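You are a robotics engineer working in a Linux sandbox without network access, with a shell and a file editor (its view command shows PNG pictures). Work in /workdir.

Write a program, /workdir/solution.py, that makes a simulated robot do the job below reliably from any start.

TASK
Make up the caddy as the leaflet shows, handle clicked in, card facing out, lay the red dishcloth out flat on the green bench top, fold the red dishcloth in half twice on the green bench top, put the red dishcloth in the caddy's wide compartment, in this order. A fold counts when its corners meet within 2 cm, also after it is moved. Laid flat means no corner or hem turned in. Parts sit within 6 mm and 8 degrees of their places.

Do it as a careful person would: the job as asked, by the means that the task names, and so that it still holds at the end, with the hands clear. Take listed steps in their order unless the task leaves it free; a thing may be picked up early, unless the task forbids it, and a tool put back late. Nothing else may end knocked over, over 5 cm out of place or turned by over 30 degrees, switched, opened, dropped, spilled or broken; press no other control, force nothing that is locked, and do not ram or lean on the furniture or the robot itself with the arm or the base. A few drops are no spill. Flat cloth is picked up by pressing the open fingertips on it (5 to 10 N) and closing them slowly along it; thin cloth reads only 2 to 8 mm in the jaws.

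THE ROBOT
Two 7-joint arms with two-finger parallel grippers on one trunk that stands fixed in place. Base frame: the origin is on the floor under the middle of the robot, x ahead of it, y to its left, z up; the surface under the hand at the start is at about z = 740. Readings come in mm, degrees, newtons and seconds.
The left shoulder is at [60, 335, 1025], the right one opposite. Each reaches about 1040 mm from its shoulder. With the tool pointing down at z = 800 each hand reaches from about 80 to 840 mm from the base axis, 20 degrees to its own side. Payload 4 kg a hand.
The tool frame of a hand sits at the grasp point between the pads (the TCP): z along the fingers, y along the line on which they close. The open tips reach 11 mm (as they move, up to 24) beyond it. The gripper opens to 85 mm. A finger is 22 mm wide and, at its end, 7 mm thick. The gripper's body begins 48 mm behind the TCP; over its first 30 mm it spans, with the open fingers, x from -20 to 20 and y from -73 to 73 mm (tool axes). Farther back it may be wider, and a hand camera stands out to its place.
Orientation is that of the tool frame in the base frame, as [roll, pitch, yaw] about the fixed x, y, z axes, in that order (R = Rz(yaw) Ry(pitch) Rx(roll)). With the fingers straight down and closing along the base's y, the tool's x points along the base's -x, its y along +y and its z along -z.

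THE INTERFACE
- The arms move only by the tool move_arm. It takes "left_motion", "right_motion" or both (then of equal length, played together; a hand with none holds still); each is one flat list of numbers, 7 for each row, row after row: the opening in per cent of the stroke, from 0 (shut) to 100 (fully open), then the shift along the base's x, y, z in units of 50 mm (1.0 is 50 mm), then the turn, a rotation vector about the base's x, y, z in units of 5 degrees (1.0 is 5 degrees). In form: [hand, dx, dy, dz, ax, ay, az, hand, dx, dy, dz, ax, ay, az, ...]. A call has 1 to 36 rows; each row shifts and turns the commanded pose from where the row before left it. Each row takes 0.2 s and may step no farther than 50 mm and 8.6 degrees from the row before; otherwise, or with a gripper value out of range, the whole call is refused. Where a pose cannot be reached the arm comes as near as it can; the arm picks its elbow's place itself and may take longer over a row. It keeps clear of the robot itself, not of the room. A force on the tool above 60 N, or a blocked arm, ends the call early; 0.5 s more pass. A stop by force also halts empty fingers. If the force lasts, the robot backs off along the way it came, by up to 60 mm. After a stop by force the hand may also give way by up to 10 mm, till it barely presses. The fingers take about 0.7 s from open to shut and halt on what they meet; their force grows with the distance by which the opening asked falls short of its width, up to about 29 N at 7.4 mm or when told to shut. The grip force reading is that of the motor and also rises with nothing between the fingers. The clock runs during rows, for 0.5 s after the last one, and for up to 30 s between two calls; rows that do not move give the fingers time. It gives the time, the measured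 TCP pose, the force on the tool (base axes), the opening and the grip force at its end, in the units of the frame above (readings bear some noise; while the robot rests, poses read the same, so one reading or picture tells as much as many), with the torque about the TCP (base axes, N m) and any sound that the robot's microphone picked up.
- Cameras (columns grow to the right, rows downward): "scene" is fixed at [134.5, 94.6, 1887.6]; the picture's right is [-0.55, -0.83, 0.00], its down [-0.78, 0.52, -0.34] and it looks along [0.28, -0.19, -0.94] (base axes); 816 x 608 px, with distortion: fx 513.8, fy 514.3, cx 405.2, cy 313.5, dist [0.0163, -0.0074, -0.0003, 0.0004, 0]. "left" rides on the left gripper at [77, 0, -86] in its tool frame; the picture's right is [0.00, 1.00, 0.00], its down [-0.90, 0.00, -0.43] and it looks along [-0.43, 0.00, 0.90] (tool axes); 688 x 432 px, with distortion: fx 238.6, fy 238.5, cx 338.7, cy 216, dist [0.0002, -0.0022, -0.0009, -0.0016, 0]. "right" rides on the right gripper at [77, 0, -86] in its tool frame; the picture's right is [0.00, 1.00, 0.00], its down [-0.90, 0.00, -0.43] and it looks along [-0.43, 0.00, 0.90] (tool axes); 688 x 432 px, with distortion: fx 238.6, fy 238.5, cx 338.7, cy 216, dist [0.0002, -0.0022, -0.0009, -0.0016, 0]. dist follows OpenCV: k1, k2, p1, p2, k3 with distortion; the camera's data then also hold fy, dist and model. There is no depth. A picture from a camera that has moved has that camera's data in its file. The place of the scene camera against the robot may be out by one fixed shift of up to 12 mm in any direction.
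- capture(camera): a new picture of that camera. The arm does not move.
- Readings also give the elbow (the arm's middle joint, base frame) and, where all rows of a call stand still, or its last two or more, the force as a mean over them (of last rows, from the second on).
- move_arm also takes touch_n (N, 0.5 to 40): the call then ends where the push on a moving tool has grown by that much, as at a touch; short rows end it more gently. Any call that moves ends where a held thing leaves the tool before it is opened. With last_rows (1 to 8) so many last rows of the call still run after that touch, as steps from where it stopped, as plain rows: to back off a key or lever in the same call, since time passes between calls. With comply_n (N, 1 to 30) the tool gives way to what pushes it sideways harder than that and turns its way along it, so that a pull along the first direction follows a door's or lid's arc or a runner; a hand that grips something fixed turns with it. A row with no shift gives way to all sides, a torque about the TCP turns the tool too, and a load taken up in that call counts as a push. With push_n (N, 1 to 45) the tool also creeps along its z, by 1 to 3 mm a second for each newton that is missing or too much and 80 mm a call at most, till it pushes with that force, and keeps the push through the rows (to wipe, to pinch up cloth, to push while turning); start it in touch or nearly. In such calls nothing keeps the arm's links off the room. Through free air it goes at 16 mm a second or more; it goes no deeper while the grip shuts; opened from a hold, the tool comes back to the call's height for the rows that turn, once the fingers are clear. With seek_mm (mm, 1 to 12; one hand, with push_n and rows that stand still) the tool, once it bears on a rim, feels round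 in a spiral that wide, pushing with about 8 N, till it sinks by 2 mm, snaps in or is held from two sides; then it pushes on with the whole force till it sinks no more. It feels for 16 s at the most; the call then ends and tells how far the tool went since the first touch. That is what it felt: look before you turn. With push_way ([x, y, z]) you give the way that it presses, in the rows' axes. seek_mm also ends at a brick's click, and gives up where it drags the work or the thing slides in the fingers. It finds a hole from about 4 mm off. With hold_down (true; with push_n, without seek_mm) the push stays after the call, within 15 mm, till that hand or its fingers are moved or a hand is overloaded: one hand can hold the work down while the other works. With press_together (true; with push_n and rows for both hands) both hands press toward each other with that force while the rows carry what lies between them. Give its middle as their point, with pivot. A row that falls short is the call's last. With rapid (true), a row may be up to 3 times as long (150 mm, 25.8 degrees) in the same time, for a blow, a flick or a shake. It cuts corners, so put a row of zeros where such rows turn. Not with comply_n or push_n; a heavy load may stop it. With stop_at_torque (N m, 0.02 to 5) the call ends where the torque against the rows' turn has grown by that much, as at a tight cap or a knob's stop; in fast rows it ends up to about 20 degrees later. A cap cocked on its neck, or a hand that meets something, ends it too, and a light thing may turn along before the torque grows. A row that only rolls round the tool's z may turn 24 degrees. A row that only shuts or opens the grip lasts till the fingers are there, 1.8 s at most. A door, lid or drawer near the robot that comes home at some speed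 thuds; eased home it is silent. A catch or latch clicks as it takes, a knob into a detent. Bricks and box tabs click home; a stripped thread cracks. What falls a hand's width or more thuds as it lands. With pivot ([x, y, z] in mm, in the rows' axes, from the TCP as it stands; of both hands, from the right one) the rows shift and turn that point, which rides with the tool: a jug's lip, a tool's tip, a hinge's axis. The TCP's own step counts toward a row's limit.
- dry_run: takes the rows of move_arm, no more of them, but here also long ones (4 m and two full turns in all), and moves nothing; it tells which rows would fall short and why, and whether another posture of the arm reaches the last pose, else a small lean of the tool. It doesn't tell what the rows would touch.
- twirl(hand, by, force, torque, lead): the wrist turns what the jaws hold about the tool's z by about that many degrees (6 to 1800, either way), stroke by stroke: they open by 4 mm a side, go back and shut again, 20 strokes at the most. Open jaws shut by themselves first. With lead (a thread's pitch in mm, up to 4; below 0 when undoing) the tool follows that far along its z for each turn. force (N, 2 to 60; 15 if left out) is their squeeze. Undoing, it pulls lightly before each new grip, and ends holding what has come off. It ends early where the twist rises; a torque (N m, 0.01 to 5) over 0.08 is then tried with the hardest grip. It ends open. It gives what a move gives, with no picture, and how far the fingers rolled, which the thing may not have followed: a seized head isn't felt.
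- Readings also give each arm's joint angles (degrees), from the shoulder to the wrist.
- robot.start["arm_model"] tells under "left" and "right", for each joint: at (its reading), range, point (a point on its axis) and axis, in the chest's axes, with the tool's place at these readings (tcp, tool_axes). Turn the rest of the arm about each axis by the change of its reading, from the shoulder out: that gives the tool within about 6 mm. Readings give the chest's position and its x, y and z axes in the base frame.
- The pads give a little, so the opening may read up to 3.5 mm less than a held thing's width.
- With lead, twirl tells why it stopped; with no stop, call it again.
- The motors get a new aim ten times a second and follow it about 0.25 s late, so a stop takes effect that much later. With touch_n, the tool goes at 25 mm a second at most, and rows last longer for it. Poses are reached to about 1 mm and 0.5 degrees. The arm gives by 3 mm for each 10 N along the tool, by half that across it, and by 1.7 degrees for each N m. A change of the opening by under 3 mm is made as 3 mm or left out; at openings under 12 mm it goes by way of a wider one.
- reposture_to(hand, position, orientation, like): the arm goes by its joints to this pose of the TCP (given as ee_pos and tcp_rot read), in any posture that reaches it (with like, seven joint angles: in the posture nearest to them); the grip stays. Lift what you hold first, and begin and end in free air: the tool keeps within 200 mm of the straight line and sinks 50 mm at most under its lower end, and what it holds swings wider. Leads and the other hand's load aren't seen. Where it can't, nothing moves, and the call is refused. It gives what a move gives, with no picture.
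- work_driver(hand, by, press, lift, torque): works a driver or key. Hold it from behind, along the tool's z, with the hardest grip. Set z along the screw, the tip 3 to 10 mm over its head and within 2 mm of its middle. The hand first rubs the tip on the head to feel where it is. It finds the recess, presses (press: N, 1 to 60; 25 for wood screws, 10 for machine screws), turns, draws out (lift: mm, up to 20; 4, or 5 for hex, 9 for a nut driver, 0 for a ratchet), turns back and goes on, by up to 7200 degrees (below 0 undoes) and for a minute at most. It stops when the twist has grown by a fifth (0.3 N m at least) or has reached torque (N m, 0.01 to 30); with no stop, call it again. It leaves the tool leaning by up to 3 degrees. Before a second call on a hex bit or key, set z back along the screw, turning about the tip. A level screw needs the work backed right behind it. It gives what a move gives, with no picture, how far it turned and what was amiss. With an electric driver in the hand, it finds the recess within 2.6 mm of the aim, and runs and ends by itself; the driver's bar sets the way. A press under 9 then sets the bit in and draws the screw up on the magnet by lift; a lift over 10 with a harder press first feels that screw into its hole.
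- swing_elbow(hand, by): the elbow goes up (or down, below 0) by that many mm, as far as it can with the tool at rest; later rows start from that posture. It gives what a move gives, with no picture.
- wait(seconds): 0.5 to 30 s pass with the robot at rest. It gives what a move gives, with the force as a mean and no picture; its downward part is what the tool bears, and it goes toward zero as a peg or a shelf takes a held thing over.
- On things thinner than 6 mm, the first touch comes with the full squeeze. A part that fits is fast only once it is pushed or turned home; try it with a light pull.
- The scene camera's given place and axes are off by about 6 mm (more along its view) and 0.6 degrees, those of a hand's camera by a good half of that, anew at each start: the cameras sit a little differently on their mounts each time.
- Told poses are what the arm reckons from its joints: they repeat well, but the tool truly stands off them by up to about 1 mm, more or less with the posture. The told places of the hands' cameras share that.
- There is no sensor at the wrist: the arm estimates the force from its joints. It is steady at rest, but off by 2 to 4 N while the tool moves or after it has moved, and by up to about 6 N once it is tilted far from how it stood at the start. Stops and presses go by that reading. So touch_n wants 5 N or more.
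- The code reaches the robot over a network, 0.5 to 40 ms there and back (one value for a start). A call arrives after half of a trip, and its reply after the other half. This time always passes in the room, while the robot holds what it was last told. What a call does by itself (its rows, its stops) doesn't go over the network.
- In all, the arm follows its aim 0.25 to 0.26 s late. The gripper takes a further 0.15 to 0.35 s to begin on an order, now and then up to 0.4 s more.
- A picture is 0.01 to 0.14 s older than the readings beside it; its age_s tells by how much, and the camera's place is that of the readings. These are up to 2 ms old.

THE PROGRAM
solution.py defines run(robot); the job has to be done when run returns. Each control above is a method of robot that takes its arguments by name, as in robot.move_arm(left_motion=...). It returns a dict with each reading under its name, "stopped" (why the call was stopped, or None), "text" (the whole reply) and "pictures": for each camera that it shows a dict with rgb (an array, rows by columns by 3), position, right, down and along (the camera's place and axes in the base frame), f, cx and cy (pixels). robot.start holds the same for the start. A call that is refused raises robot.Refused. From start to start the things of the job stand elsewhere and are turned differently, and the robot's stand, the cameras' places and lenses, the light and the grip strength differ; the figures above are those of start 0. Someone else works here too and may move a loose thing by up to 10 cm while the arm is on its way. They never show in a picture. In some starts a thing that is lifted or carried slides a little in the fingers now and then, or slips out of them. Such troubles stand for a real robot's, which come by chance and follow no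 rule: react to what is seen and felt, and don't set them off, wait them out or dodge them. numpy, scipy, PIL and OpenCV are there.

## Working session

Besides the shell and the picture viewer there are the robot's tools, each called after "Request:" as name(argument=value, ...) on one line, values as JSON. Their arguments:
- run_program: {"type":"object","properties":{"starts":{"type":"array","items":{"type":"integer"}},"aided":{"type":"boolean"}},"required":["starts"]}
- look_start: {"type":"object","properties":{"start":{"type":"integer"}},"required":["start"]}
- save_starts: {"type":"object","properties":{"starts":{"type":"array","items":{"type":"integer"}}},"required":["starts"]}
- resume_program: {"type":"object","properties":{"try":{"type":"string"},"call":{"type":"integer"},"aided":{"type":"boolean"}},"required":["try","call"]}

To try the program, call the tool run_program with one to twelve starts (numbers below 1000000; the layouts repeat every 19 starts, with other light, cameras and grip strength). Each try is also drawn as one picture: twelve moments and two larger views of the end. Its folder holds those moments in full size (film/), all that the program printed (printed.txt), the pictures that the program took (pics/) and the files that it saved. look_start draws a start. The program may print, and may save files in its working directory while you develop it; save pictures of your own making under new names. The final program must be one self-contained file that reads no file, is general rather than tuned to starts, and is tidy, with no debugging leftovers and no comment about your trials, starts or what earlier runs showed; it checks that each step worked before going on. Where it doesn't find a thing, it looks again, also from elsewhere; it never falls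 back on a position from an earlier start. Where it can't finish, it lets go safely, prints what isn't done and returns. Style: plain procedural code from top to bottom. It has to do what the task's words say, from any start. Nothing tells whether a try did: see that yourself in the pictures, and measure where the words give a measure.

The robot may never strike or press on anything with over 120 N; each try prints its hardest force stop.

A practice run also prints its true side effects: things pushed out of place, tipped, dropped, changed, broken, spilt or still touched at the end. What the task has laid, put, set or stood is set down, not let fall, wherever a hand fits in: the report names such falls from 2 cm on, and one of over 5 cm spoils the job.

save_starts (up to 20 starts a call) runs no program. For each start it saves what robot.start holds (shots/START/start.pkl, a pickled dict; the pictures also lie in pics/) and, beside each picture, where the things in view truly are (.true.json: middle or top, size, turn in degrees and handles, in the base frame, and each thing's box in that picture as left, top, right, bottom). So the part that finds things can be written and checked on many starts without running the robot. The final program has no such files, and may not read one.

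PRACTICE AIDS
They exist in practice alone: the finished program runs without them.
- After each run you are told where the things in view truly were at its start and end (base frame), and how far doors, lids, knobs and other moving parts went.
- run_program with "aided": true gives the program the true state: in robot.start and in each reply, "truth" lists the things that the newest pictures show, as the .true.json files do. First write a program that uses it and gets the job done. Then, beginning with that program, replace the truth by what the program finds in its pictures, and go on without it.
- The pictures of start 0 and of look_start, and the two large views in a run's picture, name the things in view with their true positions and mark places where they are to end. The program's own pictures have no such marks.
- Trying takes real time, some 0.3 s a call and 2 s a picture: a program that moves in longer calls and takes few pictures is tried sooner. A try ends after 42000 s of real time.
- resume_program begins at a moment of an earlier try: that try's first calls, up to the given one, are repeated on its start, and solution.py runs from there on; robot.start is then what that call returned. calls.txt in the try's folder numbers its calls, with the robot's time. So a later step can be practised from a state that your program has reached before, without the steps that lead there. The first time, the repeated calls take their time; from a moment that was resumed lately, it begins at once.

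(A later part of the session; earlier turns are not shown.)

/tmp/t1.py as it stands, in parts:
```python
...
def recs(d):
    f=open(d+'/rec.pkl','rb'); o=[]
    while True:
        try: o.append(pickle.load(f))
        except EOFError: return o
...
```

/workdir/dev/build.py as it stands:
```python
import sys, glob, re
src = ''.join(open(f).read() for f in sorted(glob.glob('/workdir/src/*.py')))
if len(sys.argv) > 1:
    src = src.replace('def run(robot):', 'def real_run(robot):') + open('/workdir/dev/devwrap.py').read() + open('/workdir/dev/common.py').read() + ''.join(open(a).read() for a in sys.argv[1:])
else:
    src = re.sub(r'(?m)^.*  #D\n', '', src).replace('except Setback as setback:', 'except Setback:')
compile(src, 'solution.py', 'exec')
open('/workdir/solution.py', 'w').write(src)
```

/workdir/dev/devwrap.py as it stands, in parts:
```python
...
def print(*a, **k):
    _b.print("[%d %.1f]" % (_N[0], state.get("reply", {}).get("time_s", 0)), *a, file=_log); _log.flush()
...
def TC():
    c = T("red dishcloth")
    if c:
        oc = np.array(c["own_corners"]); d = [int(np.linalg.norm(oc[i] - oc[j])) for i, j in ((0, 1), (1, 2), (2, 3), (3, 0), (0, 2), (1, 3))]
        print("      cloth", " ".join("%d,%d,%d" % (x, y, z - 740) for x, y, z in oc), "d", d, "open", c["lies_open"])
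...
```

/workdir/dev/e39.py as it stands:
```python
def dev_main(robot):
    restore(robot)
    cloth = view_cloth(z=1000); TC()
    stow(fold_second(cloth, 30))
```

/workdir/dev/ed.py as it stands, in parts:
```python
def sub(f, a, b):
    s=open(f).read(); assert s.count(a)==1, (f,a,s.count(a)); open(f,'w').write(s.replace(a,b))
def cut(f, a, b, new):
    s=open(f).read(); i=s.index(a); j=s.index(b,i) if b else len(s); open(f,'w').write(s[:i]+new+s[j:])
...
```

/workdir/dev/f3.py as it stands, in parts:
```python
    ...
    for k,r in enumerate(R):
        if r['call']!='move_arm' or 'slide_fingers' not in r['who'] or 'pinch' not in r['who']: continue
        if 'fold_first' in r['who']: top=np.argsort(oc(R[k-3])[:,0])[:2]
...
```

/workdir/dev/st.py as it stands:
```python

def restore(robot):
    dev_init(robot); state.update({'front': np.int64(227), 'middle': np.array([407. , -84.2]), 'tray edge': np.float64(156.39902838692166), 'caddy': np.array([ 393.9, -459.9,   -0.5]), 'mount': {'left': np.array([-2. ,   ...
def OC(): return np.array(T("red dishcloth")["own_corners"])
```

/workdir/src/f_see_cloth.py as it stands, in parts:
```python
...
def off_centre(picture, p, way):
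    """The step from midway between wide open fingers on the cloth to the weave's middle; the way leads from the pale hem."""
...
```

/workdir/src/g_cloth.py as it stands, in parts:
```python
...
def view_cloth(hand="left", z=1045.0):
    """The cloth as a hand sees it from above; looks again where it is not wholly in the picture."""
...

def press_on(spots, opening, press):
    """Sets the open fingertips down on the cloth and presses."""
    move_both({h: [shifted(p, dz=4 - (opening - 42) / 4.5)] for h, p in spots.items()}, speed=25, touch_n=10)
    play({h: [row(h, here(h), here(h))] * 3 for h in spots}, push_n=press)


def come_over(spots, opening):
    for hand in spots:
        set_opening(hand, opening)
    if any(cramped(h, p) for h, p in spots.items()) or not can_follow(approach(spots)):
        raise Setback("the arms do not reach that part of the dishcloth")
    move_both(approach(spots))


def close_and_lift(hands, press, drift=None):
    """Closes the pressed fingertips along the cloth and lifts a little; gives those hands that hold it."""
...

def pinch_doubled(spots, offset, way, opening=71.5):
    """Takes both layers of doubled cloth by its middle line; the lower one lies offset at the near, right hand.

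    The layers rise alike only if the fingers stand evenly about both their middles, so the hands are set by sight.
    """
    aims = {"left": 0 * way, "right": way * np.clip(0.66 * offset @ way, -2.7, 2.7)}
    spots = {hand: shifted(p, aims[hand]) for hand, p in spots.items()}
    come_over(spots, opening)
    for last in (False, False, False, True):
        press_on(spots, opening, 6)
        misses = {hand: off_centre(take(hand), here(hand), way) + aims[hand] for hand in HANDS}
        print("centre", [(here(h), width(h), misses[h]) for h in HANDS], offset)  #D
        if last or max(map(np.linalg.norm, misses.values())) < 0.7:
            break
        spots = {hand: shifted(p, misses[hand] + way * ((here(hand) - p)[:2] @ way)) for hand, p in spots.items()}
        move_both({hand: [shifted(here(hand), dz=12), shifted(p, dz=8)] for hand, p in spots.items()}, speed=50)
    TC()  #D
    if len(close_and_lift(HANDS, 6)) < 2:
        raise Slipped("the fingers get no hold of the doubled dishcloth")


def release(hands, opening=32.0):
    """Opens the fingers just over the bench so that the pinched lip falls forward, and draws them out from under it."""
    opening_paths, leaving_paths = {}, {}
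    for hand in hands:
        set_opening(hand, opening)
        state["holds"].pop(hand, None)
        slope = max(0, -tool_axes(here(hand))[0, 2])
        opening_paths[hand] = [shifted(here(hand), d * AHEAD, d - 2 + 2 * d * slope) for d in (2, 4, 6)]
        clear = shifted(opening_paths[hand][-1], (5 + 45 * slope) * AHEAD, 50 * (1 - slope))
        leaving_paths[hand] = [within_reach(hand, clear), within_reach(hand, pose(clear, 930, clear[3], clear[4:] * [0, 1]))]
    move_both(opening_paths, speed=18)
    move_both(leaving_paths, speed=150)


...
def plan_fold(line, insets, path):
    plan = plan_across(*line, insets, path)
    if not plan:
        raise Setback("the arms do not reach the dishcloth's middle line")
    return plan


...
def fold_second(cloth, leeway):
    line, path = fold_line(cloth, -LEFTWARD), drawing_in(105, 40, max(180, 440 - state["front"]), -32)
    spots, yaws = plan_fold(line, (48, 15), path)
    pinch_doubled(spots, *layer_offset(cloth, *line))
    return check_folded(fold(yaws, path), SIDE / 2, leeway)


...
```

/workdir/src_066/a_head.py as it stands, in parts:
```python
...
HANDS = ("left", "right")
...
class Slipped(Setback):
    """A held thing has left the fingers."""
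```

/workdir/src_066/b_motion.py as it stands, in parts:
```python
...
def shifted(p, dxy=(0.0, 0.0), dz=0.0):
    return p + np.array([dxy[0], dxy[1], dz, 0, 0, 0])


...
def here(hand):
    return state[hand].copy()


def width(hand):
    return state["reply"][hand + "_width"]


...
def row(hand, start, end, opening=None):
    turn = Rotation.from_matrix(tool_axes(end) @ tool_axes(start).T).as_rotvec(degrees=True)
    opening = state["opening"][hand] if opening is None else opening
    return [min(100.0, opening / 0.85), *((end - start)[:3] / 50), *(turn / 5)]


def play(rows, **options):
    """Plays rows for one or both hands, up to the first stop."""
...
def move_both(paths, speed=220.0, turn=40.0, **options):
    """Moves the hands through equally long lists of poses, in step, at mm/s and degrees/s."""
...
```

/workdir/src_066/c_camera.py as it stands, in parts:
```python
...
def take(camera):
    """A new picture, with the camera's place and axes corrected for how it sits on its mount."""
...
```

```bash
cd /workdir; cp -r src src_068; cat > /tmp/ed1.py <<'E'
import sys; sys.path.insert(0,'/workdir')
from dev.ed import *
cut(G,'def pinch_doubled(','def release(','''def pinch_doubled(spots, offset, way, opening=69.0):
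    """Takes both layers of doubled cloth by its middle line; the lower one lies offset at the near, right hand.

    The layers rise alike only if the fingers stand evenly about both their middles, so the hands are set by sight.
    """
    aims = {"left": 0 * way, "right": way * np.clip(0.66 * offset @ way, -3.6, 3.6)}
    come_over(spots, opening)
    for _ in range(2):
        move_both({hand: [shifted(p, dz=7)] for hand, p in spots.items()}, speed=50)
        misses = {hand: off_centre(take(hand), here(hand), way) + aims[hand] for hand in HANDS}
        print("centre", [(here(h), width(h), misses[h]) for h in HANDS], offset)  #D
        spots = {hand: shifted(p, misses[hand] + way * ((here(hand) - p)[:2] @ way)) for hand, p in spots.items()}
    move_both({hand: [shifted(p, dz=4)] for hand, p in spots.items()}, speed=50)
    press_on(spots, opening, 6)
    print("pressed", [(here(h), width(h), off_centre(take(h), here(h), way) + aims[h]) for h in HANDS]); TC()  #D
    if len(close_and_lift(HANDS, 6)) < 2:
        raise Slipped("the fingers get no hold of the doubled dishcloth")


''')
sub(G,'plan_fold(line, (48, 15), path)','plan_fold(line, (27, 14), path)')
E
python /tmp/ed1.py; cat dev/ed.py; grep -n "def pinch_doubled" -A22 src/g_cloth.py; diff <(sed -n '/^def fold_second/,/^def stow/p' src_044/g_cloth.py) <(sed -n '/^def fold_second/,/^def stow/p' src/g_cloth.py); sed -n '/^def fold(/,/^def stow/p' src_044/g_cloth.py; python dev/build.py dev/st.py dev/e39.py
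```

```text
def sub(f, a, b):
    s=open(f).read(); assert s.count(a)==1, (f,a,s.count(a)); open(f,'w').write(s.replace(a,b))
def cut(f, a, b, new):
    s=open(f).read(); i=s.index(a); j=s.index(b,i) if b else len(s); open(f,'w').write(s[:i]+new+s[j:])
A,B,C,D,E,F,G=['/workdir/src/'+n+'.py' for n in 'a_head b_motion c_camera d_see_parts e_assembly f_see_cloth g_cloth'.split()]
104:def pinch_doubled(spots, offset, way, opening=69.0):
105-    """Takes both layers of doubled cloth by its middle line; the lower one lies offset at the near, right hand.
106-
107-    The layers rise alike only if the fingers stand evenly about both their middles, so the hands are set by sight.
108-    """
109-    aims = {"left": 0 * way, "right": way * np.clip(0.66 * offset @ way, -3.6, 3.6)}
110-    come_over(spots, opening)
111-    for _ in range(2):
112-        move_both({hand: [shifted(p, dz=7)] for hand, p in spots.items()}, speed=50)
113-        misses = {hand: off_centre(take(hand), here(hand), way) + aims[hand] for hand in HANDS}
114-        print("centre", [(here(h), width(h), misses[h]) for h in HANDS], offset)  #D
115-        spots = {hand: shifted(p, misses[hand] + way * ((here(hand) - p)[:2] @ way)) for hand, p in spots.items()}
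116-    move_both({hand: [shifted(p, dz=4)] for hand, p in spots.items()}, speed=50)
117-    press_on(spots, opening, 6)
118-    print("pressed", [(here(h), width(h), off_centre(take(h), here(h), way) + aims[h]) for h in HANDS]); TC()  #D
119-    if len(close_and_lift(HANDS, 6)) < 2:
120-        raise Slipped("the fingers get no hold of the doubled dishcloth")
121-
122-
123-def release(hands, opening=32.0):
124-    """Opens the fingers just over the bench so that the pinched lip falls forward, and draws them out from under it."""
125-    opening_paths, leaving_paths = {}, {}
126-    for hand in hands:
2,5c2,5
<     """Pinches wide, so that the lower layer comes up between the pads as well."""
<     path = drawing_in(102, 25, max(180, 440 - state["front"]))
<     plan = plan_across(*fold_line(cloth, -LEFTWARD), (27, 14), path)
<     return check_folded(fold(plan, path, opening=72, press=6), SIDE / 2, leeway)
---
>     line, path = fold_line(cloth, -LEFTWARD), drawing_in(105, 40, max(180, 440 - state["front"]), -32)
>     spots, yaws = plan_fold(line, (27, 14), path)
>     pinch_doubled(spots, *layer_offset(cloth, *line))
>     return check_folded(fold(yaws, path), SIDE / 2, leeway)
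def fold(plan, path, **pinching):
    """Picks the cloth up by its middle line and lays it down doubled, with the fold ahead; gives the view of it."""
    if not plan:
        raise Setback("the arms do not reach the dishcloth's middle line")
    pinch(plan[0], **pinching)
    take("right")  #D
    carry(plan[1], path)
    release(HANDS)
    state["cloth"] = np.array([state["front"] + path[-1][0] - 60, path[-1][1]])
    return view_cloth(z=1000)


def fold_first(cloth):
    path = drawing_in(117, lane(), max(195, 480 - state["front"]))
    plan = plan_across(*fold_line(cloth, AHEAD), (16, 16), path)
    return check_folded(fold(plan, path), SIDE, 18)


def fold_second(cloth, leeway):
    """Pinches wide, so that the lower layer comes up between the pads as well."""
    path = drawing_in(102, 25, max(180, 440 - state["front"]))
    plan = plan_across(*fold_line(cloth, -LEFTWARD), (27, 14), path)
    return check_folded(fold(plan, path, opening=72, press=6), SIDE / 2, leeway)


def stow(cloth):
```

Request:
resume_program(try="runs/044_start58", call=251, aided=true)

```text
start 58: the program ran to its end; ended at 572 s after 58 calls; force stops 0; side effects: none; picture: runs/069_start58/film.png
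truly, at the start (base frame, mm): teal caddy middle [415.0, -329.0, 760.0], turned -100.0 degrees; white caddy insert middle [430.0, 270.0, 771.0], turned 0.0 degrees; dish gel bottle middle [329.0, 342.0, 810.0], turned -90.0 degrees; scouring powder tub middle [330.0, 270.0, 796.0], turned -90.0 degrees; pot brush middle [330.0, 198.0, 790.0], turned -90.0 degrees; combo price card middle [262.0, 320.0, 773.0], turned -90.0 degrees; green scouring pad middle [262.0, 208.0, 771.0], turned -90.0 degrees; teal caddy handle middle [495.0, 271.0, 811.0], turned 0.0 degrees; red dishcloth middle [467.0, 36.0, 757.0], its own corners [[432.0, 108.0, 742.0], [371.0, -2.0, 750.0], [437.0, -30.0, 765.0], [591.0, 84.0, 741.0]], 32% lying open; green bench top top [620.0, -35.0, 740.0], turned 90.0 degrees; caddy's wide compartment top [395.0, -377.0, 744.0], turned -100.0 degrees; caddy parts tray middle [380.0, 270.0, 755.0], turned -90.0 degrees; caddy leaflet middle [739.0, -46.0, 873.0], turned -105.0 degrees
truly, at the end (base frame, mm): teal caddy middle [391.0, -263.0, 760.0], turned -179.0 degrees; white caddy insert middle [499.0, -249.0, 769.0], turned -179.0 degrees; dish gel bottle middle [504.0, -183.0, 808.0], turned -179.0 degrees; scouring powder tub middle [506.0, -248.0, 794.0], turned -179.0 degrees; pot brush middle [507.0, -314.0, 788.0], turned 180.0 degrees; combo price card middle [338.0, -143.0, 779.0], turned -179.0 degrees; green scouring pad middle [342.0, -371.0, 777.0], turned -180.0 degrees; teal caddy handle middle [448.0, -251.0, 809.0], turned -179.0 degrees; red dishcloth middle [335.0, -261.0, 749.0], its own corners [[280.0, -329.0, 755.0], [292.0, -350.0, 745.0], [273.0, -349.0, 745.0], [281.0, -329.0, 752.0]], 27% lying open; green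 bench top top [620.0, -35.0, 740.0], turned 90.0 degrees; caddy's wide compartment top [340.0, -252.0, 744.0], turned -179.0 degrees; caddy parts tray middle [379.0, 270.0, 755.0], turned -90.0 degrees; yellow t-shirt middle [748.0, 360.0, 772.0], its own corners (two of the hem, then the upper outer ends) [[669.0, 355.0, 741.0], [741.0, 363.0, 741.0], [797.0, 261.0, 741.0], [693.0, 437.0, 741.0]], the middle of its top edge [832.0, 337.0, 745.0], 20% lying open
EXC    ~~~~^^^^^^^^^^^^^^^^^^^^^^^^
  File "solution.py", line 1640, in stow
    cloth = check_folded(view_cloth("right", 980), SIDE / 2, 18)
  File "solution.py", line 1587, in check_folded
    raise Setback("the dishcloth's corners do not meet")
<run_path>.Setback: the dishcloth's corners do not meet
```

```bash
cd /workdir; cut -c1-300 runs/069_start58/log.txt | grep -v "^  " | head -50; sed -i "s/or 'pinch' not in r\['who'\]: continue/or not any('pinch' in w for w in (r['who'] if isinstance(r['who'],(list,tuple)) else [r['who']])): continue/" dev/f3.py; python - <<'E'
import sys; sys.path.insert(0,'/workdir')
from dev.viz import *
R=recs('/workdir/runs/069_start58')
for k,r in enumerate(R[:32]): print(k,r['call'],r['who'])
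E
```

```text
[2 460.9]    see: area 0.53 whole ['0:4/f2', '0:145/f2', '2:142/f5', '2:2/f6'] open 0.52
[2 460.9]       cloth 336,137,7 336,-158,3 337,-164,1 335,131,3 d [295, 6, 295, 7, 301, 289] open 0.52
[7 466.5] pads -39.6 43.0 stripe 1.1 [-0. -1.]
[8 466.5] pads -42.6 43.0 stripe -1.3 [-0. -1.]
[8 466.5] centre [(array([464.5, -16.2, 771.4, 177.7, -12.6,   0.5]), 69.2, array([0. , 0.6])), (array([353.1, -12.6, 771. , 178.3,  12.6,  -0.1]), 69.5, array([-0.1, -1.9]))] [-0.2 -5. ]
[10 467.3] pads -39.4 43.2 stripe 1.5 [-0. -1.]
[11 467.3] pads -42.6 43.0 stripe -2.2 [-0. -1.]
[11 467.3] centre [(array([465.2, -15.3, 771.5, 178.2, -12.5,   0.3]), 69.2, array([0. , 0.4])), (array([353.7, -14.2, 771.4, 177.9,  12.8,  -0.6]), 69.5, array([-0. , -0.9]))] [-0.2 -5. ]
[15 471.0] pads -39.8 43.8 stripe 2.7 [-0. -1.]
[16 471.0] pads -47.6 47.4 stripe -3.0 [-0. -1.]
[16 471.0] pressed [(array([464.6, -14.9, 759.9, 178.2, -12.3,   0.2]), 69.9, array([-0. , -0.7])), (array([353.5, -15.3, 757.8, 178. ,  12.6,  -0.6]), 78.8, array([-0. , -0.4]))]
[16 471.0]       cloth 335,135,8 335,-158,3 336,-164,1 334,130,3 d [293, 6, 294, 7, 299, 288] open 0.52
[17 475.8] pinch [('left', array([466. , -16.6, 767.4, 177.8, -12.3,   0.6]), 10.8), ('right', array([353.3, -15.5, 769.3, 178. ,  12.7,  -0.2]), 4.0)]
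[17 475.8]       cloth 336,104,7 333,-132,3 337,-141,1 336,101,3 d [236, 10, 242, 5, 245, 233] open 0.41
[18 476.7]    lifted [10.1, 4.0]
[20 483.6] hangs [(array([195.1,  94.8, 900.4, 270.1,  -3.8, -11.3]), 9.7), (array([195. , -15.6, 900.4, 270.4,   0.2,  11. ]), 4.0)]
[20 483.6]       cloth 184,-40,23 201,-40,22 197,-31,1 187,-39,20 d [17, 23, 22, 4, 27, 14] open 0.08
[21 486.9] laid [(array([439.8,  95.3, 776. , 269.9, -32.1, -10.7]), 4.4), (array([440.2, -15.6, 774.9, 269.9, -32.2,  10.7]), 4.0)]
[21 486.9]       cloth 312,-39,11 320,-52,1 299,-43,1 313,-38,8 d [18, 22, 16, 3, 16, 17] open 0.25
[26 498.1]    see: area 0.29 whole ['1:138/f4'] open 0.27
[26 498.1] juts [np.float64(17.166666666666664), np.float64(10.166666666666664)]
[26 498.1] FOLDED [163.1 162.8] 1.15 jut 20.0
[26 498.1]       cloth 313,-39,11 321,-53,1 300,-44,1 314,-38,8 d [18, 22, 16, 3, 17, 17] open 0.27
[26 498.1] juts [np.float64(17.166666666666664), np.float64(10.166666666666664)]
[29 505.5] spot caddy [ 393.1 -459.3   -0.6] 0.70 [ 1.1  0.4 -0.6]
[32 513.3] caddy grip 72.0 [-0.1  0.1 -2.2 -0.  -0.  -0.1]
[40 530.5] spot caddy [ 392.9 -251.4 -179.6] 0.70 [ 2.5 -0.1 -0.6]
[43 537.4]    see: area 0.29 whole ['1:138/f3'] open 0.27
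[43 537.4] juts [np.float64(17.166666666666664), np.float64(10.166666666666664)]
[43 537.4] FOLDED [162.7 162.6] 1.15 jut 20.0
[43 537.4]       cloth 313,-39,11 321,-53,1 300,-44,1 314,-38,8 d [18, 22, 16, 3, 17, 17] open 0.27
[43 537.4] juts [np.float64(17.166666666666664), np.float64(10.166666666666664)]
[49 549.7] pinch [('left', array([394.9,  85.5, 767.2, 275.5,  -4. ,  -5.4]), 10.8), ('right', array([405.3, -21.1, 768. ,  95.2,  -5.5,   5. ]), 12.7)]
[49 549.7]       cloth 311,-42,10 320,-56,1 298,-48,1 313,-41,8 d [18, 23, 17, 3, 16, 17] open 0.21
[50 550.6]    lifted [10.4, 12.3]
[52 554.9] hangs [(array([202.9,  39.6, 924.8, 270.2,  -0.1,  -5.1]), 10.4), (array([203.3, -68.9, 924.2,  90. ,   0. ,   4.8]), 12.0)]
[52 554.9]       cloth 179,-95,81 222,-102,73 208,-94,53 178,-92,76 d [44, 25, 37, 5, 40, 45] open 0.07
[53 559.6] laid [(array([ 370.4, -198. ,  777.4,  270.2,   -0.2,   -5.1]), 10.4), (array([ 370.5, -305.8,  778.5,   90.1,   -0. ,    5.4]), 12.0)]
[53 559.6]       cloth 282,-329,14 295,-349,5 276,-349,5 284,-330,11 d [25, 19, 21, 3, 22, 22] open 0.22
[58 572.1]    see: area 0.29 whole ['0:124/f8', '1:125/f7'] open 0.27
[58 572.1] juts [np.float64(21.166666666666664), np.float64(17.166666666666664)]
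[58 572.1] FOLDED [167.9 167.9] 1.15 jut 27.3
[58 572.1]       cloth 280,-329,15 292,-350,5 273,-349,5 281,-329,12 d [26, 19, 22, 3, 23, 24] open 0.27
[58 572.1] juts [np.float64(21.166666666666664), np.float64(17.166666666666664)]
[58 572.1] Traceback (most recent call last):
<run_path>.Setback: the dishcloth's corners do not meet

0 move_arm ['play', 'move_both', 'move', 'travel', 'go_to', 'look', 'view_cloth']
1 capture ['take', 'look', 'view_cloth', 'dev_main', 'run', '<module>', '_run_code']
2 dry_run ['can_follow', 'plan_carry', 'plan_across', 'plan_fold', 'fold_second', 'dev_main', 'run']
3 dry_run ['can_follow', 'come_over', 'pinch_doubled', 'fold_second', 'dev_main', 'run', '<module>']
4 move_arm ['play', 'move_both', 'come_over', 'pinch_doubled', 'fold_second', 'dev_main', 'run']
5 move_arm ['play', 'move_both', 'pinch_doubled', 'fold_second', 'dev_main', 'run', '<module>']
6 capture ['take', 'pinch_doubled', 'fold_second', 'dev_main', 'run', '<module>', '_run_code']
7 capture ['take', 'pinch_doubled', 'fold_second', 'dev_main', 'run', '<module>', '_run_code']
8 move_arm ['play', 'move_both', 'pinch_doubled', 'fold_second', 'dev_main', 'run', '<module>']
9 capture ['take', 'pinch_doubled', 'fold_second', 'dev_main', 'run', '<module>', '_run_code']
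10 capture ['take', 'pinch_doubled', 'fold_second', 'dev_main', 'run', '<module>', '_run_code']
11 move_arm ['play', 'move_both', 'pinch_doubled', 'fold_second', 'dev_main', 'run', '<module>']
12 move_arm ['play', 'move_both', 'press_on', 'pinch_doubled', 'fold_second', 'dev_main', 'run']
13 move_arm ['play', 'press_on', 'pinch_doubled', 'fold_second', 'dev_main', 'run', '<module>']
14 capture ['take', 'pinch_doubled', 'fold_second', 'dev_main', 'run', '<module>', '_run_code']
15 capture ['take', 'pinch_doubled', 'fold_second', 'dev_main', 'run', '<module>', '_run_code']
16 move_arm ['play', 'slide_fingers', 'close_and_lift', 'pinch_doubled', 'fold_second', 'dev_main', 'run']
17 move_arm ['play', 'move_both', 'close_and_lift', 'pinch_doubled', 'fold_second', 'dev_main', 'run']
18 move_arm ['play', 'move_both', 'carry', 'fold', 'fold_second', 'dev_main', 'run']
19 move_arm ['play', 'move_both', 'carry', 'fold', 'fold_second', 'dev_main', 'run']
20 move_arm ['play', 'move_both', 'carry', 'fold', 'fold_second', 'dev_main', 'run']
21 move_arm ['play', 'move_both', 'release', 'fold', 'fold_second', 'dev_main', 'run']
22 move_arm ['play', 'move_both', 'release', 'fold', 'fold_second', 'dev_main', 'run']
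23 move_arm ['play', 'move_both', 'move', 'travel', 'go_to', 'rest', 'view_cloth']
24 move_arm ['play', 'move_both', 'move', 'travel', 'go_to', 'look', 'view_cloth']
25 capture ['take', 'look', 'view_cloth', 'fold', 'fold_second', 'dev_main', 'run']
26 move_arm ['play', 'move_both', 'move', 'travel', 'go_to', 'rest', 'stow']
27 move_arm ['play', 'move_both', 'move', 'travel', 'go_to', 'look', 'locate']
28 capture ['take', 'look', 'locate', 'bring_caddy', 'stow', 'dev_main', 'run']
29 move_arm ['play', 'move_both', 'move', 'travel', 'go_to', 'slide_caddy', 'bring_caddy']
30 move_arm ['play', 'move_both', 'move', 'slide_caddy', 'bring_caddy', 'stow', 'dev_main']
31 move_arm ['play', 'grip', 'slide_caddy', 'bring_caddy', 'stow', 'dev_main', 'run']
```

```bash
cd /workdir; cat > dev/f13.py <<'E'
"""pressed state before closing, fold 2"""
import sys,glob; sys.path.insert(0,'/workdir')
from dev.viz import *
np.set_printoptions(precision=1,suppress=True,linewidth=200)
oc=lambda r: np.array(tr(r,'red dishcloth')['own_corners'])
for run in sys.argv[1:]:
  for d in sorted(glob.glob('/workdir/runs/%s_start*'%run)):
    R=recs(d)
    for k,r in enumerate(R):
        if r['call']!='move_arm' or 'slide_fingers' not in r['who'] or 'fold_second' not in r['who'] or 'spread' in r['who']: continue
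        M=[q for q in R[:k] if q['call']=='move_arm'][-3:]
        if 'slide_fingers' in M[-1]['who']: continue
        c=[q for q in R[k:k+9] if 'carry' in q['who'] and q['call']=='move_arm']
        sp=max(np.linalg.norm(oc(c[2])[i]-oc(c[2])[j]) for i in range(4) for j in range(4)) if len(c)>2 else -1
        s=run+' '+d[-2:]
        for h in ('left','right'):
            s+=' | '+' '.join('z%.1f w%.1f F%.0f'%(q[h+'_ee_pos'][2],q[h+'_width'],q[h+'_wrist_force'][2]) for q in M[1:]+[r])
        print(s,'sp %.0f'%sp,'T' if M[1]['stopped'] else '')
E
python dev/f13.py 042 044 058 059 060 061 068 069
```

```text
042 31 | z761.8 w72.1 F4 z759.7 w72.1 F4 z766.9 w5.1 F6 | z761.1 w72.4 F-1 z758.9 w73.1 F8 z767.9 w6.5 F7 sp 11 
042 33 | z761.4 w72.4 F1 z758.9 w72.8 F4 z767.2 w4.0 F5 | z761.5 w72.0 F0 z759.7 w72.4 F6 z768.3 w3.6 F8 sp 26 
042 33 | z761.0 w72.4 F2 z758.8 w72.4 F4 z767.2 w4.0 F7 | z761.3 w72.0 F0 z759.9 w72.4 F7 z768.5 w4.0 F8 sp 20 
042 34 | z761.3 w72.0 F1 z759.0 w72.5 F5 z767.2 w8.4 F6 | z761.4 w71.5 F-1 z759.0 w72.5 F8 z767.6 w4.0 F8 sp 17 
042 35 | z760.8 w72.3 F0 z758.4 w72.8 F6 z767.0 w8.3 F5 | z761.0 w71.5 F0 z759.5 w72.0 F6 z767.7 w4.4 F7 sp 9 
042 36 | z760.9 w72.5 F1 z758.4 w72.9 F5 z767.1 w3.9 F6 | z760.7 w72.5 F0 z756.7 w81.5 F2 z768.2 w5.5 F7 sp 21 
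042 37 | z761.8 w72.4 F1 z759.3 w72.8 F4 z767.6 w3.5 F5 | z761.0 w71.8 F2 z759.4 w72.1 F6 z767.5 w3.8 F6 sp 12 
042 38 | z761.1 w72.4 F0 z758.8 w72.0 F7 z767.5 w4.0 F6 | z761.8 w72.4 F0 z759.0 w73.2 F5 z768.5 w4.0 F7 sp 11 
042 39 | z761.3 w72.5 F2 z758.5 w72.5 F3 z767.0 w3.6 F7 | z761.0 w72.5 F0 z759.4 w72.7 F7 z767.8 w6.5 F8 sp 33 
042 40 | z761.7 w72.1 F1 z758.7 w72.4 F3 z766.7 w4.9 F6 | z761.5 w71.6 F1 z760.0 w72.1 F5 z768.5 w4.9 F7 sp 16 
042 41 | z761.3 w72.2 F2 z758.8 w72.2 F4 z766.7 w4.3 F6 | z761.5 w72.5 F1 z759.3 w72.9 F4 z767.6 w3.5 F6 sp 22 
042 42 | z761.2 w72.1 F2 z759.1 w72.1 F4 z767.2 w5.1 F6 | z761.4 w71.7 F1 z759.4 w72.1 F4 z767.6 w4.1 F5 sp 9 
044 55 | z761.1 w72.5 F1 z758.2 w72.7 F5 z766.5 w4.1 F6 | z761.9 w72.0 F3 z759.6 w72.0 F5 z767.7 w4.3 F7 sp 14 
044 56 | z761.6 w72.4 F-1 z757.8 w73.6 F7 z766.8 w4.0 F7 | z761.1 w72.4 F-1 z759.1 w73.2 F8 z767.6 w4.8 F6 sp 27 
044 56 | z762.5 w72.4 F-1 z757.9 w73.2 F7 z766.4 w3.6 F6 | z761.4 w72.4 F0 z759.0 w73.2 F7 z767.6 w4.4 F6 sp 21 
044 58 | z761.3 w72.4 F3 z759.3 w72.4 F3 z767.7 w6.1 F7 | z761.0 w71.6 F1 z759.9 w72.4 F5 z768.1 w4.0 F6 sp 20 
044 58 | z761.6 w72.0 F2 z759.4 w72.4 F2 z767.6 w5.1 F6 | z761.1 w72.0 F0 z759.8 w72.8 F7 z769.5 w7.2 F7 sp 120 
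044 58 | z761.1 w72.4 F2 z759.1 w72.8 F2 z767.2 w3.2 F6 | z761.6 w71.6 F0 z759.6 w72.8 F6 z768.0 w2.9 F6 sp 79 
044 58 | z761.6 w72.0 F3 z759.5 w72.0 F2 z767.2 w4.0 F7 | z761.8 w71.6 F0 z759.9 w72.4 F5 z768.4 w4.8 F8 sp 8 
044 59 | z760.9 w72.5 F-1 z758.4 w73.2 F8 z767.2 w4.0 F5 | z761.7 w72.5 F0 z759.6 w73.2 F6 z768.1 w4.8 F6 sp 13 
044 61 | z761.5 w72.0 F2 z758.7 w72.0 F3 z767.1 w3.6 F6 | z761.6 w72.0 F-2 z759.6 w72.4 F8 z768.0 w4.0 F6 sp 9 
044 62 | z760.1 w72.5 F1 z757.9 w73.2 F7 z766.7 w5.2 F6 | z760.9 w71.5 F1 z759.2 w72.0 F3 z767.9 w4.5 F6 sp 25 
044 63 | z761.3 w72.0 F-0 z758.3 w72.7 F7 z762.4 w58.3 F1 | z761.1 w71.6 F-0 z758.5 w72.7 F5 z764.1 w51.1 F5 sp -1 
044 63 | z760.2 w78.5 F1 z756.4 w79.2 F2 z767.1 w4.0 F5 | z783.9 w2.9 F-1 z783.9 w2.9 F-1 z783.9 w2.9 F-1 sp 17 
044 63 | z761.6 w72.0 F1 z758.4 w72.4 F3 z766.9 w4.3 F6 | z761.7 w71.6 F-0 z759.6 w72.7 F6 z768.2 w11.5 F7 sp 28 
044 63 | z761.3 w72.4 F1 z758.2 w72.4 F1 z761.2 w62.3 F-1 | z761.0 w72.4 F-0 z760.8 w67.3 F3 z764.5 w51.1 F3 sp -1 
044 63 | z759.7 w78.5 F2 z756.5 w78.5 F2 z766.9 w10.1 F7 | z759.8 w78.1 F-0 z756.9 w78.8 F6 z767.7 w10.8 F6 sp 105 
044 63 | z760.7 w72.4 F2 z758.8 w72.4 F3 z767.2 w4.3 F5 | z761.9 w71.6 F0 z758.8 w72.4 F6 z767.3 w11.5 F6 sp 28 
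044 63 | z760.7 w72.0 F2 z759.0 w72.4 F3 z763.8 w50.8 F3 | z760.7 w71.6 F-0 z759.4 w72.4 F5 z762.9 w68.0 F-2 sp -1 
044 63 | z759.8 w78.1 F0 z756.5 w78.8 F5 z767.1 w6.5 F7 | z759.1 w78.8 F-1 z757.4 w78.1 F6 z767.8 w5.0 F7 sp 43 
044 64 | z761.2 w72.4 F0 z758.3 w73.2 F6 z767.0 w4.4 F6 | z761.1 w71.6 F1 z759.1 w72.4 F5 z767.1 w4.4 F5 sp 46 
044 64 | z761.8 w72.8 F-1 z758.7 w72.4 F5 z767.2 w6.4 F6 | z761.3 w72.0 F2 z759.6 w72.0 F3 z767.4 w12.7 F7 sp 31 
044 64 | z760.8 w72.4 F-0 z758.5 w73.2 F6 z766.9 w4.0 F7 | z761.7 w72.0 F0 z757.6 w72.8 F6 z766.3 w6.0 F8 sp 16 
044 66 | z761.7 w72.3 F0 z758.5 w72.8 F5 z767.2 w5.1 F6 | z760.8 w71.5 F0 z759.4 w72.3 F6 z768.0 w4.5 F7 sp 21 
044 66 | z761.3 w72.3 F1 z758.4 w72.8 F6 z766.9 w3.5 F5 | z761.1 w72.3 F0 z759.6 w73.3 F8 z768.4 w4.5 F6 sp 42 
044 66 | z761.8 w72.0 F1 z758.8 w72.3 F4 z767.4 w3.5 F6 | z761.7 w71.5 F-2 z759.6 w72.3 F7 z768.1 w4.8 F6 sp 8 
068 58 | z761.1 w71.2 F1 z759.4 w72.4 F6 z762.8 w62.9 F-1 | z760.8 w71.6 F1 z760.1 w72.4 F4 z762.8 w61.9 F3 sp 35 
069 58 | z762.4 w69.2 F1 z759.9 w69.9 F6 z767.4 w10.8 F5 | z761.5 w69.5 F1 z757.8 w78.8 F1 z769.3 w4.0 F5 sp 23 
```

```bash
cd /workdir; cat > /tmp/ed1.py <<'E'
import sys; sys.path.insert(0,'/workdir')
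from dev.ed import *
cut(G,'def press_on(','def come_over(','''def press_on(spots, opening, press):
    """Sets the open fingertips down on the cloth and presses; fingers that splay under that are set down anew."""
    for less in (0, 1, 2):
        move_both({h: [shifted(p, dz=4 - (opening - 42) / 4)] for h, p in spots.items()}, speed=25, touch_n=10)
        play({h: [row(h, here(h), here(h))] * 3 for h in spots}, push_n=press - less)
        if less == 2 or all(width(hand) < opening + 3 for hand in spots):
            return
        print("splayed", [width(h) for h in spots])  #D
        move_both({h: [shifted(p, dz=6)] for h, p in spots.items()}, speed=50)


''')
sub(G,'    press_on(spots, opening, 6)\n','    press_on(spots, opening, 5)\n')
E
python /tmp/ed1.py; cat > dev/e40.py <<'E'
def dev_main(robot):
    restore(robot)
    cloth = view_cloth(z=1000); TC()
    fold_second(cloth, 30)
E
python dev/build.py dev/st.py dev/e40.py; grep -h "pinch\|hangs" runs/058_start58/log.txt runs/06[01]_start58/log.txt | cut -c1-250
```

```text
[8 474.3] pinch [('left', array([466.4, -16.2, 767.3, 179.7, -12.4,   0.2]), 4.8), ('right', array([352.8, -15.5, 768.4, 179.5,  12.8,   0.1]), 6.5)]
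[12 481.1] hangs [(array([195.3,  81.1, 896.4, 270.1,  -0.1, -11. ]), 4.4), (array([194.9, -30.2, 897.6, 269.8,   0. ,  10.9]), 4.0)]
[8 475.5] pinch [('left', array([468.1, -17.6, 767.3, 180.5, -11.9,  -0.4]), 4.8), ('right', array([353.7, -18.3, 768.6, 180.6,  11.9,   0.5]), 3.6)]
[12 482.6] hangs [(array([194.8,  81.7, 897. , 269.9,  -0. , -10.9]), 4.4), (array([195.2, -31.6, 896.5, 270. ,   0.3,  11.1]), 3.6)]
[8 473.7] pinch [('left', array([467. , -15.8, 767.6, 178.8, -11.8,   0.1]), 10.1), ('right', array([352.6, -11.5, 769.3, 178.5,  12.5,  -0. ]), 8.4)]
[12 480.5] hangs [(array([195.1,  80.4, 896.7, 269.8,  -0.2, -10.9]), 6.1), (array([194.6, -30.8, 896.7, 269.8,   0. ,  11.1]), 4.0)]
```

Request:
resume_program(try="runs/044_start58", call=251, aided=true)

```text
start 58: the program ran to its end; ended at 498 s after 26 calls; force stops 0; side effects: none; picture: runs/070_start58/film.png
truly, at the start (base frame, mm): teal caddy middle [415.0, -329.0, 760.0], turned -100.0 degrees; white caddy insert middle [430.0, 270.0, 771.0], turned 0.0 degrees; dish gel bottle middle [329.0, 342.0, 810.0], turned -90.0 degrees; scouring powder tub middle [330.0, 270.0, 796.0], turned -90.0 degrees; pot brush middle [330.0, 198.0, 790.0], turned -90.0 degrees; combo price card middle [262.0, 320.0, 773.0], turned -90.0 degrees; green scouring pad middle [262.0, 208.0, 771.0], turned -90.0 degrees; teal caddy handle middle [495.0, 271.0, 811.0], turned 0.0 degrees; red dishcloth middle [467.0, 36.0, 757.0], its own corners [[432.0, 108.0, 742.0], [371.0, -2.0, 750.0], [437.0, -30.0, 765.0], [591.0, 84.0, 741.0]], 32% lying open; green bench top top [620.0, -35.0, 740.0], turned 90.0 degrees; caddy's wide compartment top [395.0, -377.0, 744.0], turned -100.0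 degrees; caddy parts tray middle [380.0, 270.0, 755.0], turned -90.0 degrees; caddy leaflet middle [739.0, -46.0, 873.0], turned -105.0 degrees
truly, at the end (base frame, mm): teal caddy middle [392.0, -448.0, 760.0], turned 0.0 degrees; white caddy insert middle [284.0, -460.0, 769.0], turned 0.0 degrees; dish gel bottle middle [277.0, -525.0, 808.0], turned 0.0 degrees; scouring powder tub middle [277.0, -461.0, 794.0], turned 0.0 degrees; pot brush middle [277.0, -395.0, 788.0], turned -1.0 degrees; combo price card middle [443.0, -569.0, 779.0], turned 0.0 degrees; green scouring pad middle [443.0, -340.0, 777.0], turned -1.0 degrees; teal caddy handle middle [334.0, -459.0, 809.0], turned 0.0 degrees; red dishcloth middle [377.0, 30.0, 744.0], its own corners [[313.0, -35.0, 751.0], [319.0, -52.0, 741.0], [299.0, -46.0, 741.0], [314.0, -34.0, 748.0]], 28% lying open; green bench top top [620.0, -35.0, 740.0], turned 90.0 degrees; caddy's wide compartment top [442.0, -460.0, 744.0], turned 0.0 degrees; caddy parts tray middle [379.0, 270.0, 755.0], turned -90.0 degrees; caddy leaflet middle [740.0, -46.0, 873.0], turned -105.0 degrees
```

```bash
cd /workdir; cut -c1-300 runs/070_start58/log.txt | grep -v "^  " | head -50
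```

```text
[2 460.9]    see: area 0.53 whole ['0:4/f2', '0:145/f2', '2:142/f5', '2:2/f6'] open 0.52
[2 460.9]       cloth 336,137,7 336,-158,3 337,-164,1 335,131,3 d [295, 6, 295, 7, 301, 289] open 0.52
[7 466.6] pads -39.6 43.2 stripe 2.6 [-0. -1.]
[8 466.6] pads -43.0 42.8 stripe -2.1 [-0. -1.]
[8 466.6] centre [(array([464.5, -14.5, 771. , 177.9, -12.4,   0.2]), 69.2, array([-0. , -0.8])), (array([352.8, -13.3, 771.2, 178.1,  12.5,  -0.2]), 69.5, array([-0. , -1.3]))] [-0.2 -5. ]
[10 467.5] pads -39.4 43.0 stripe 1.6 [-0. -1.]
[11 467.5] pads -43.0 42.6 stripe -3.1 [-0. -1.]
[11 467.5] centre [(array([464.7, -15.9, 770.8, 178. , -12.6,   0.5]), 69.2, array([0. , 0.2])), (array([353.6, -14.5, 770.8, 178.1,  12.6,  -0.1]), 69.5, array([-0. , -0.5]))] [-0.2 -5. ]
[15 471.2] pads -39.4 43.8 stripe 1.4 [-0. -1.]
[16 471.2] pads -42.6 42.8 stripe -3.4 [-0. -1.]
[16 471.2] pressed [(array([464. , -15.8, 760.1, 178.5, -12.4,   0.3]), 69.5, array([0. , 0.8])), (array([353. , -15.1, 760.6, 177.9,  12.5,  -0.9]), 68.8, array([0. , 0.2]))]
[16 471.2]       cloth 335,135,7 335,-158,3 336,-164,1 333,129,3 d [293, 6, 293, 7, 299, 287] open 0.52
[17 476.6] pinch [('left', array([465.3, -16.9, 767.7, 178.2, -12.1,   0.4]), 10.1), ('right', array([352.1, -14.8, 767.9, 177.8,  12.9,  -0.5]), 4.0)]
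[17 476.6]       cloth 338,105,7 337,-133,3 338,-141,1 338,101,3 d [238, 8, 242, 5, 246, 234] open 0.41
[18 477.7]    lifted [6.1, 4.0]
[20 483.4] hangs [(array([194.3,  95. , 899.8, 270.2,  -3.8, -10.8]), 4.8), (array([194.6, -16.2, 899.2, 270.1,  -0. ,  10.8]), 4.0)]
[20 483.4]       cloth 197,-38,22 221,-49,25 221,-41,3 198,-34,20 d [26, 23, 29, 4, 30, 27] open 0.07
[21 486.7] laid [(array([440.5,  95.5, 775.5, 270.2, -32. , -11.2]), 4.8), (array([439.8, -14.6, 774.8, 269.7, -31.9,  11.2]), 4.0)]
[21 486.7]       cloth 313,-35,11 319,-52,1 299,-46,1 314,-33,8 d [20, 20, 21, 3, 20, 20] open 0.27
[26 497.9]    see: area 0.30 whole ['1:141/f4'] open 0.28
[26 497.9] juts [np.float64(19.166666666666664), np.float64(13.166666666666664)]
[26 497.9] FOLDED [164.5 165.2] 1.20 jut 23.3
[26 497.9]       cloth 313,-35,11 319,-52,1 299,-46,1 314,-34,8 d [20, 20, 20, 3, 20, 19] open 0.28
[26 497.9] juts [np.float64(19.166666666666664), np.float64(13.166666666666664)]
```

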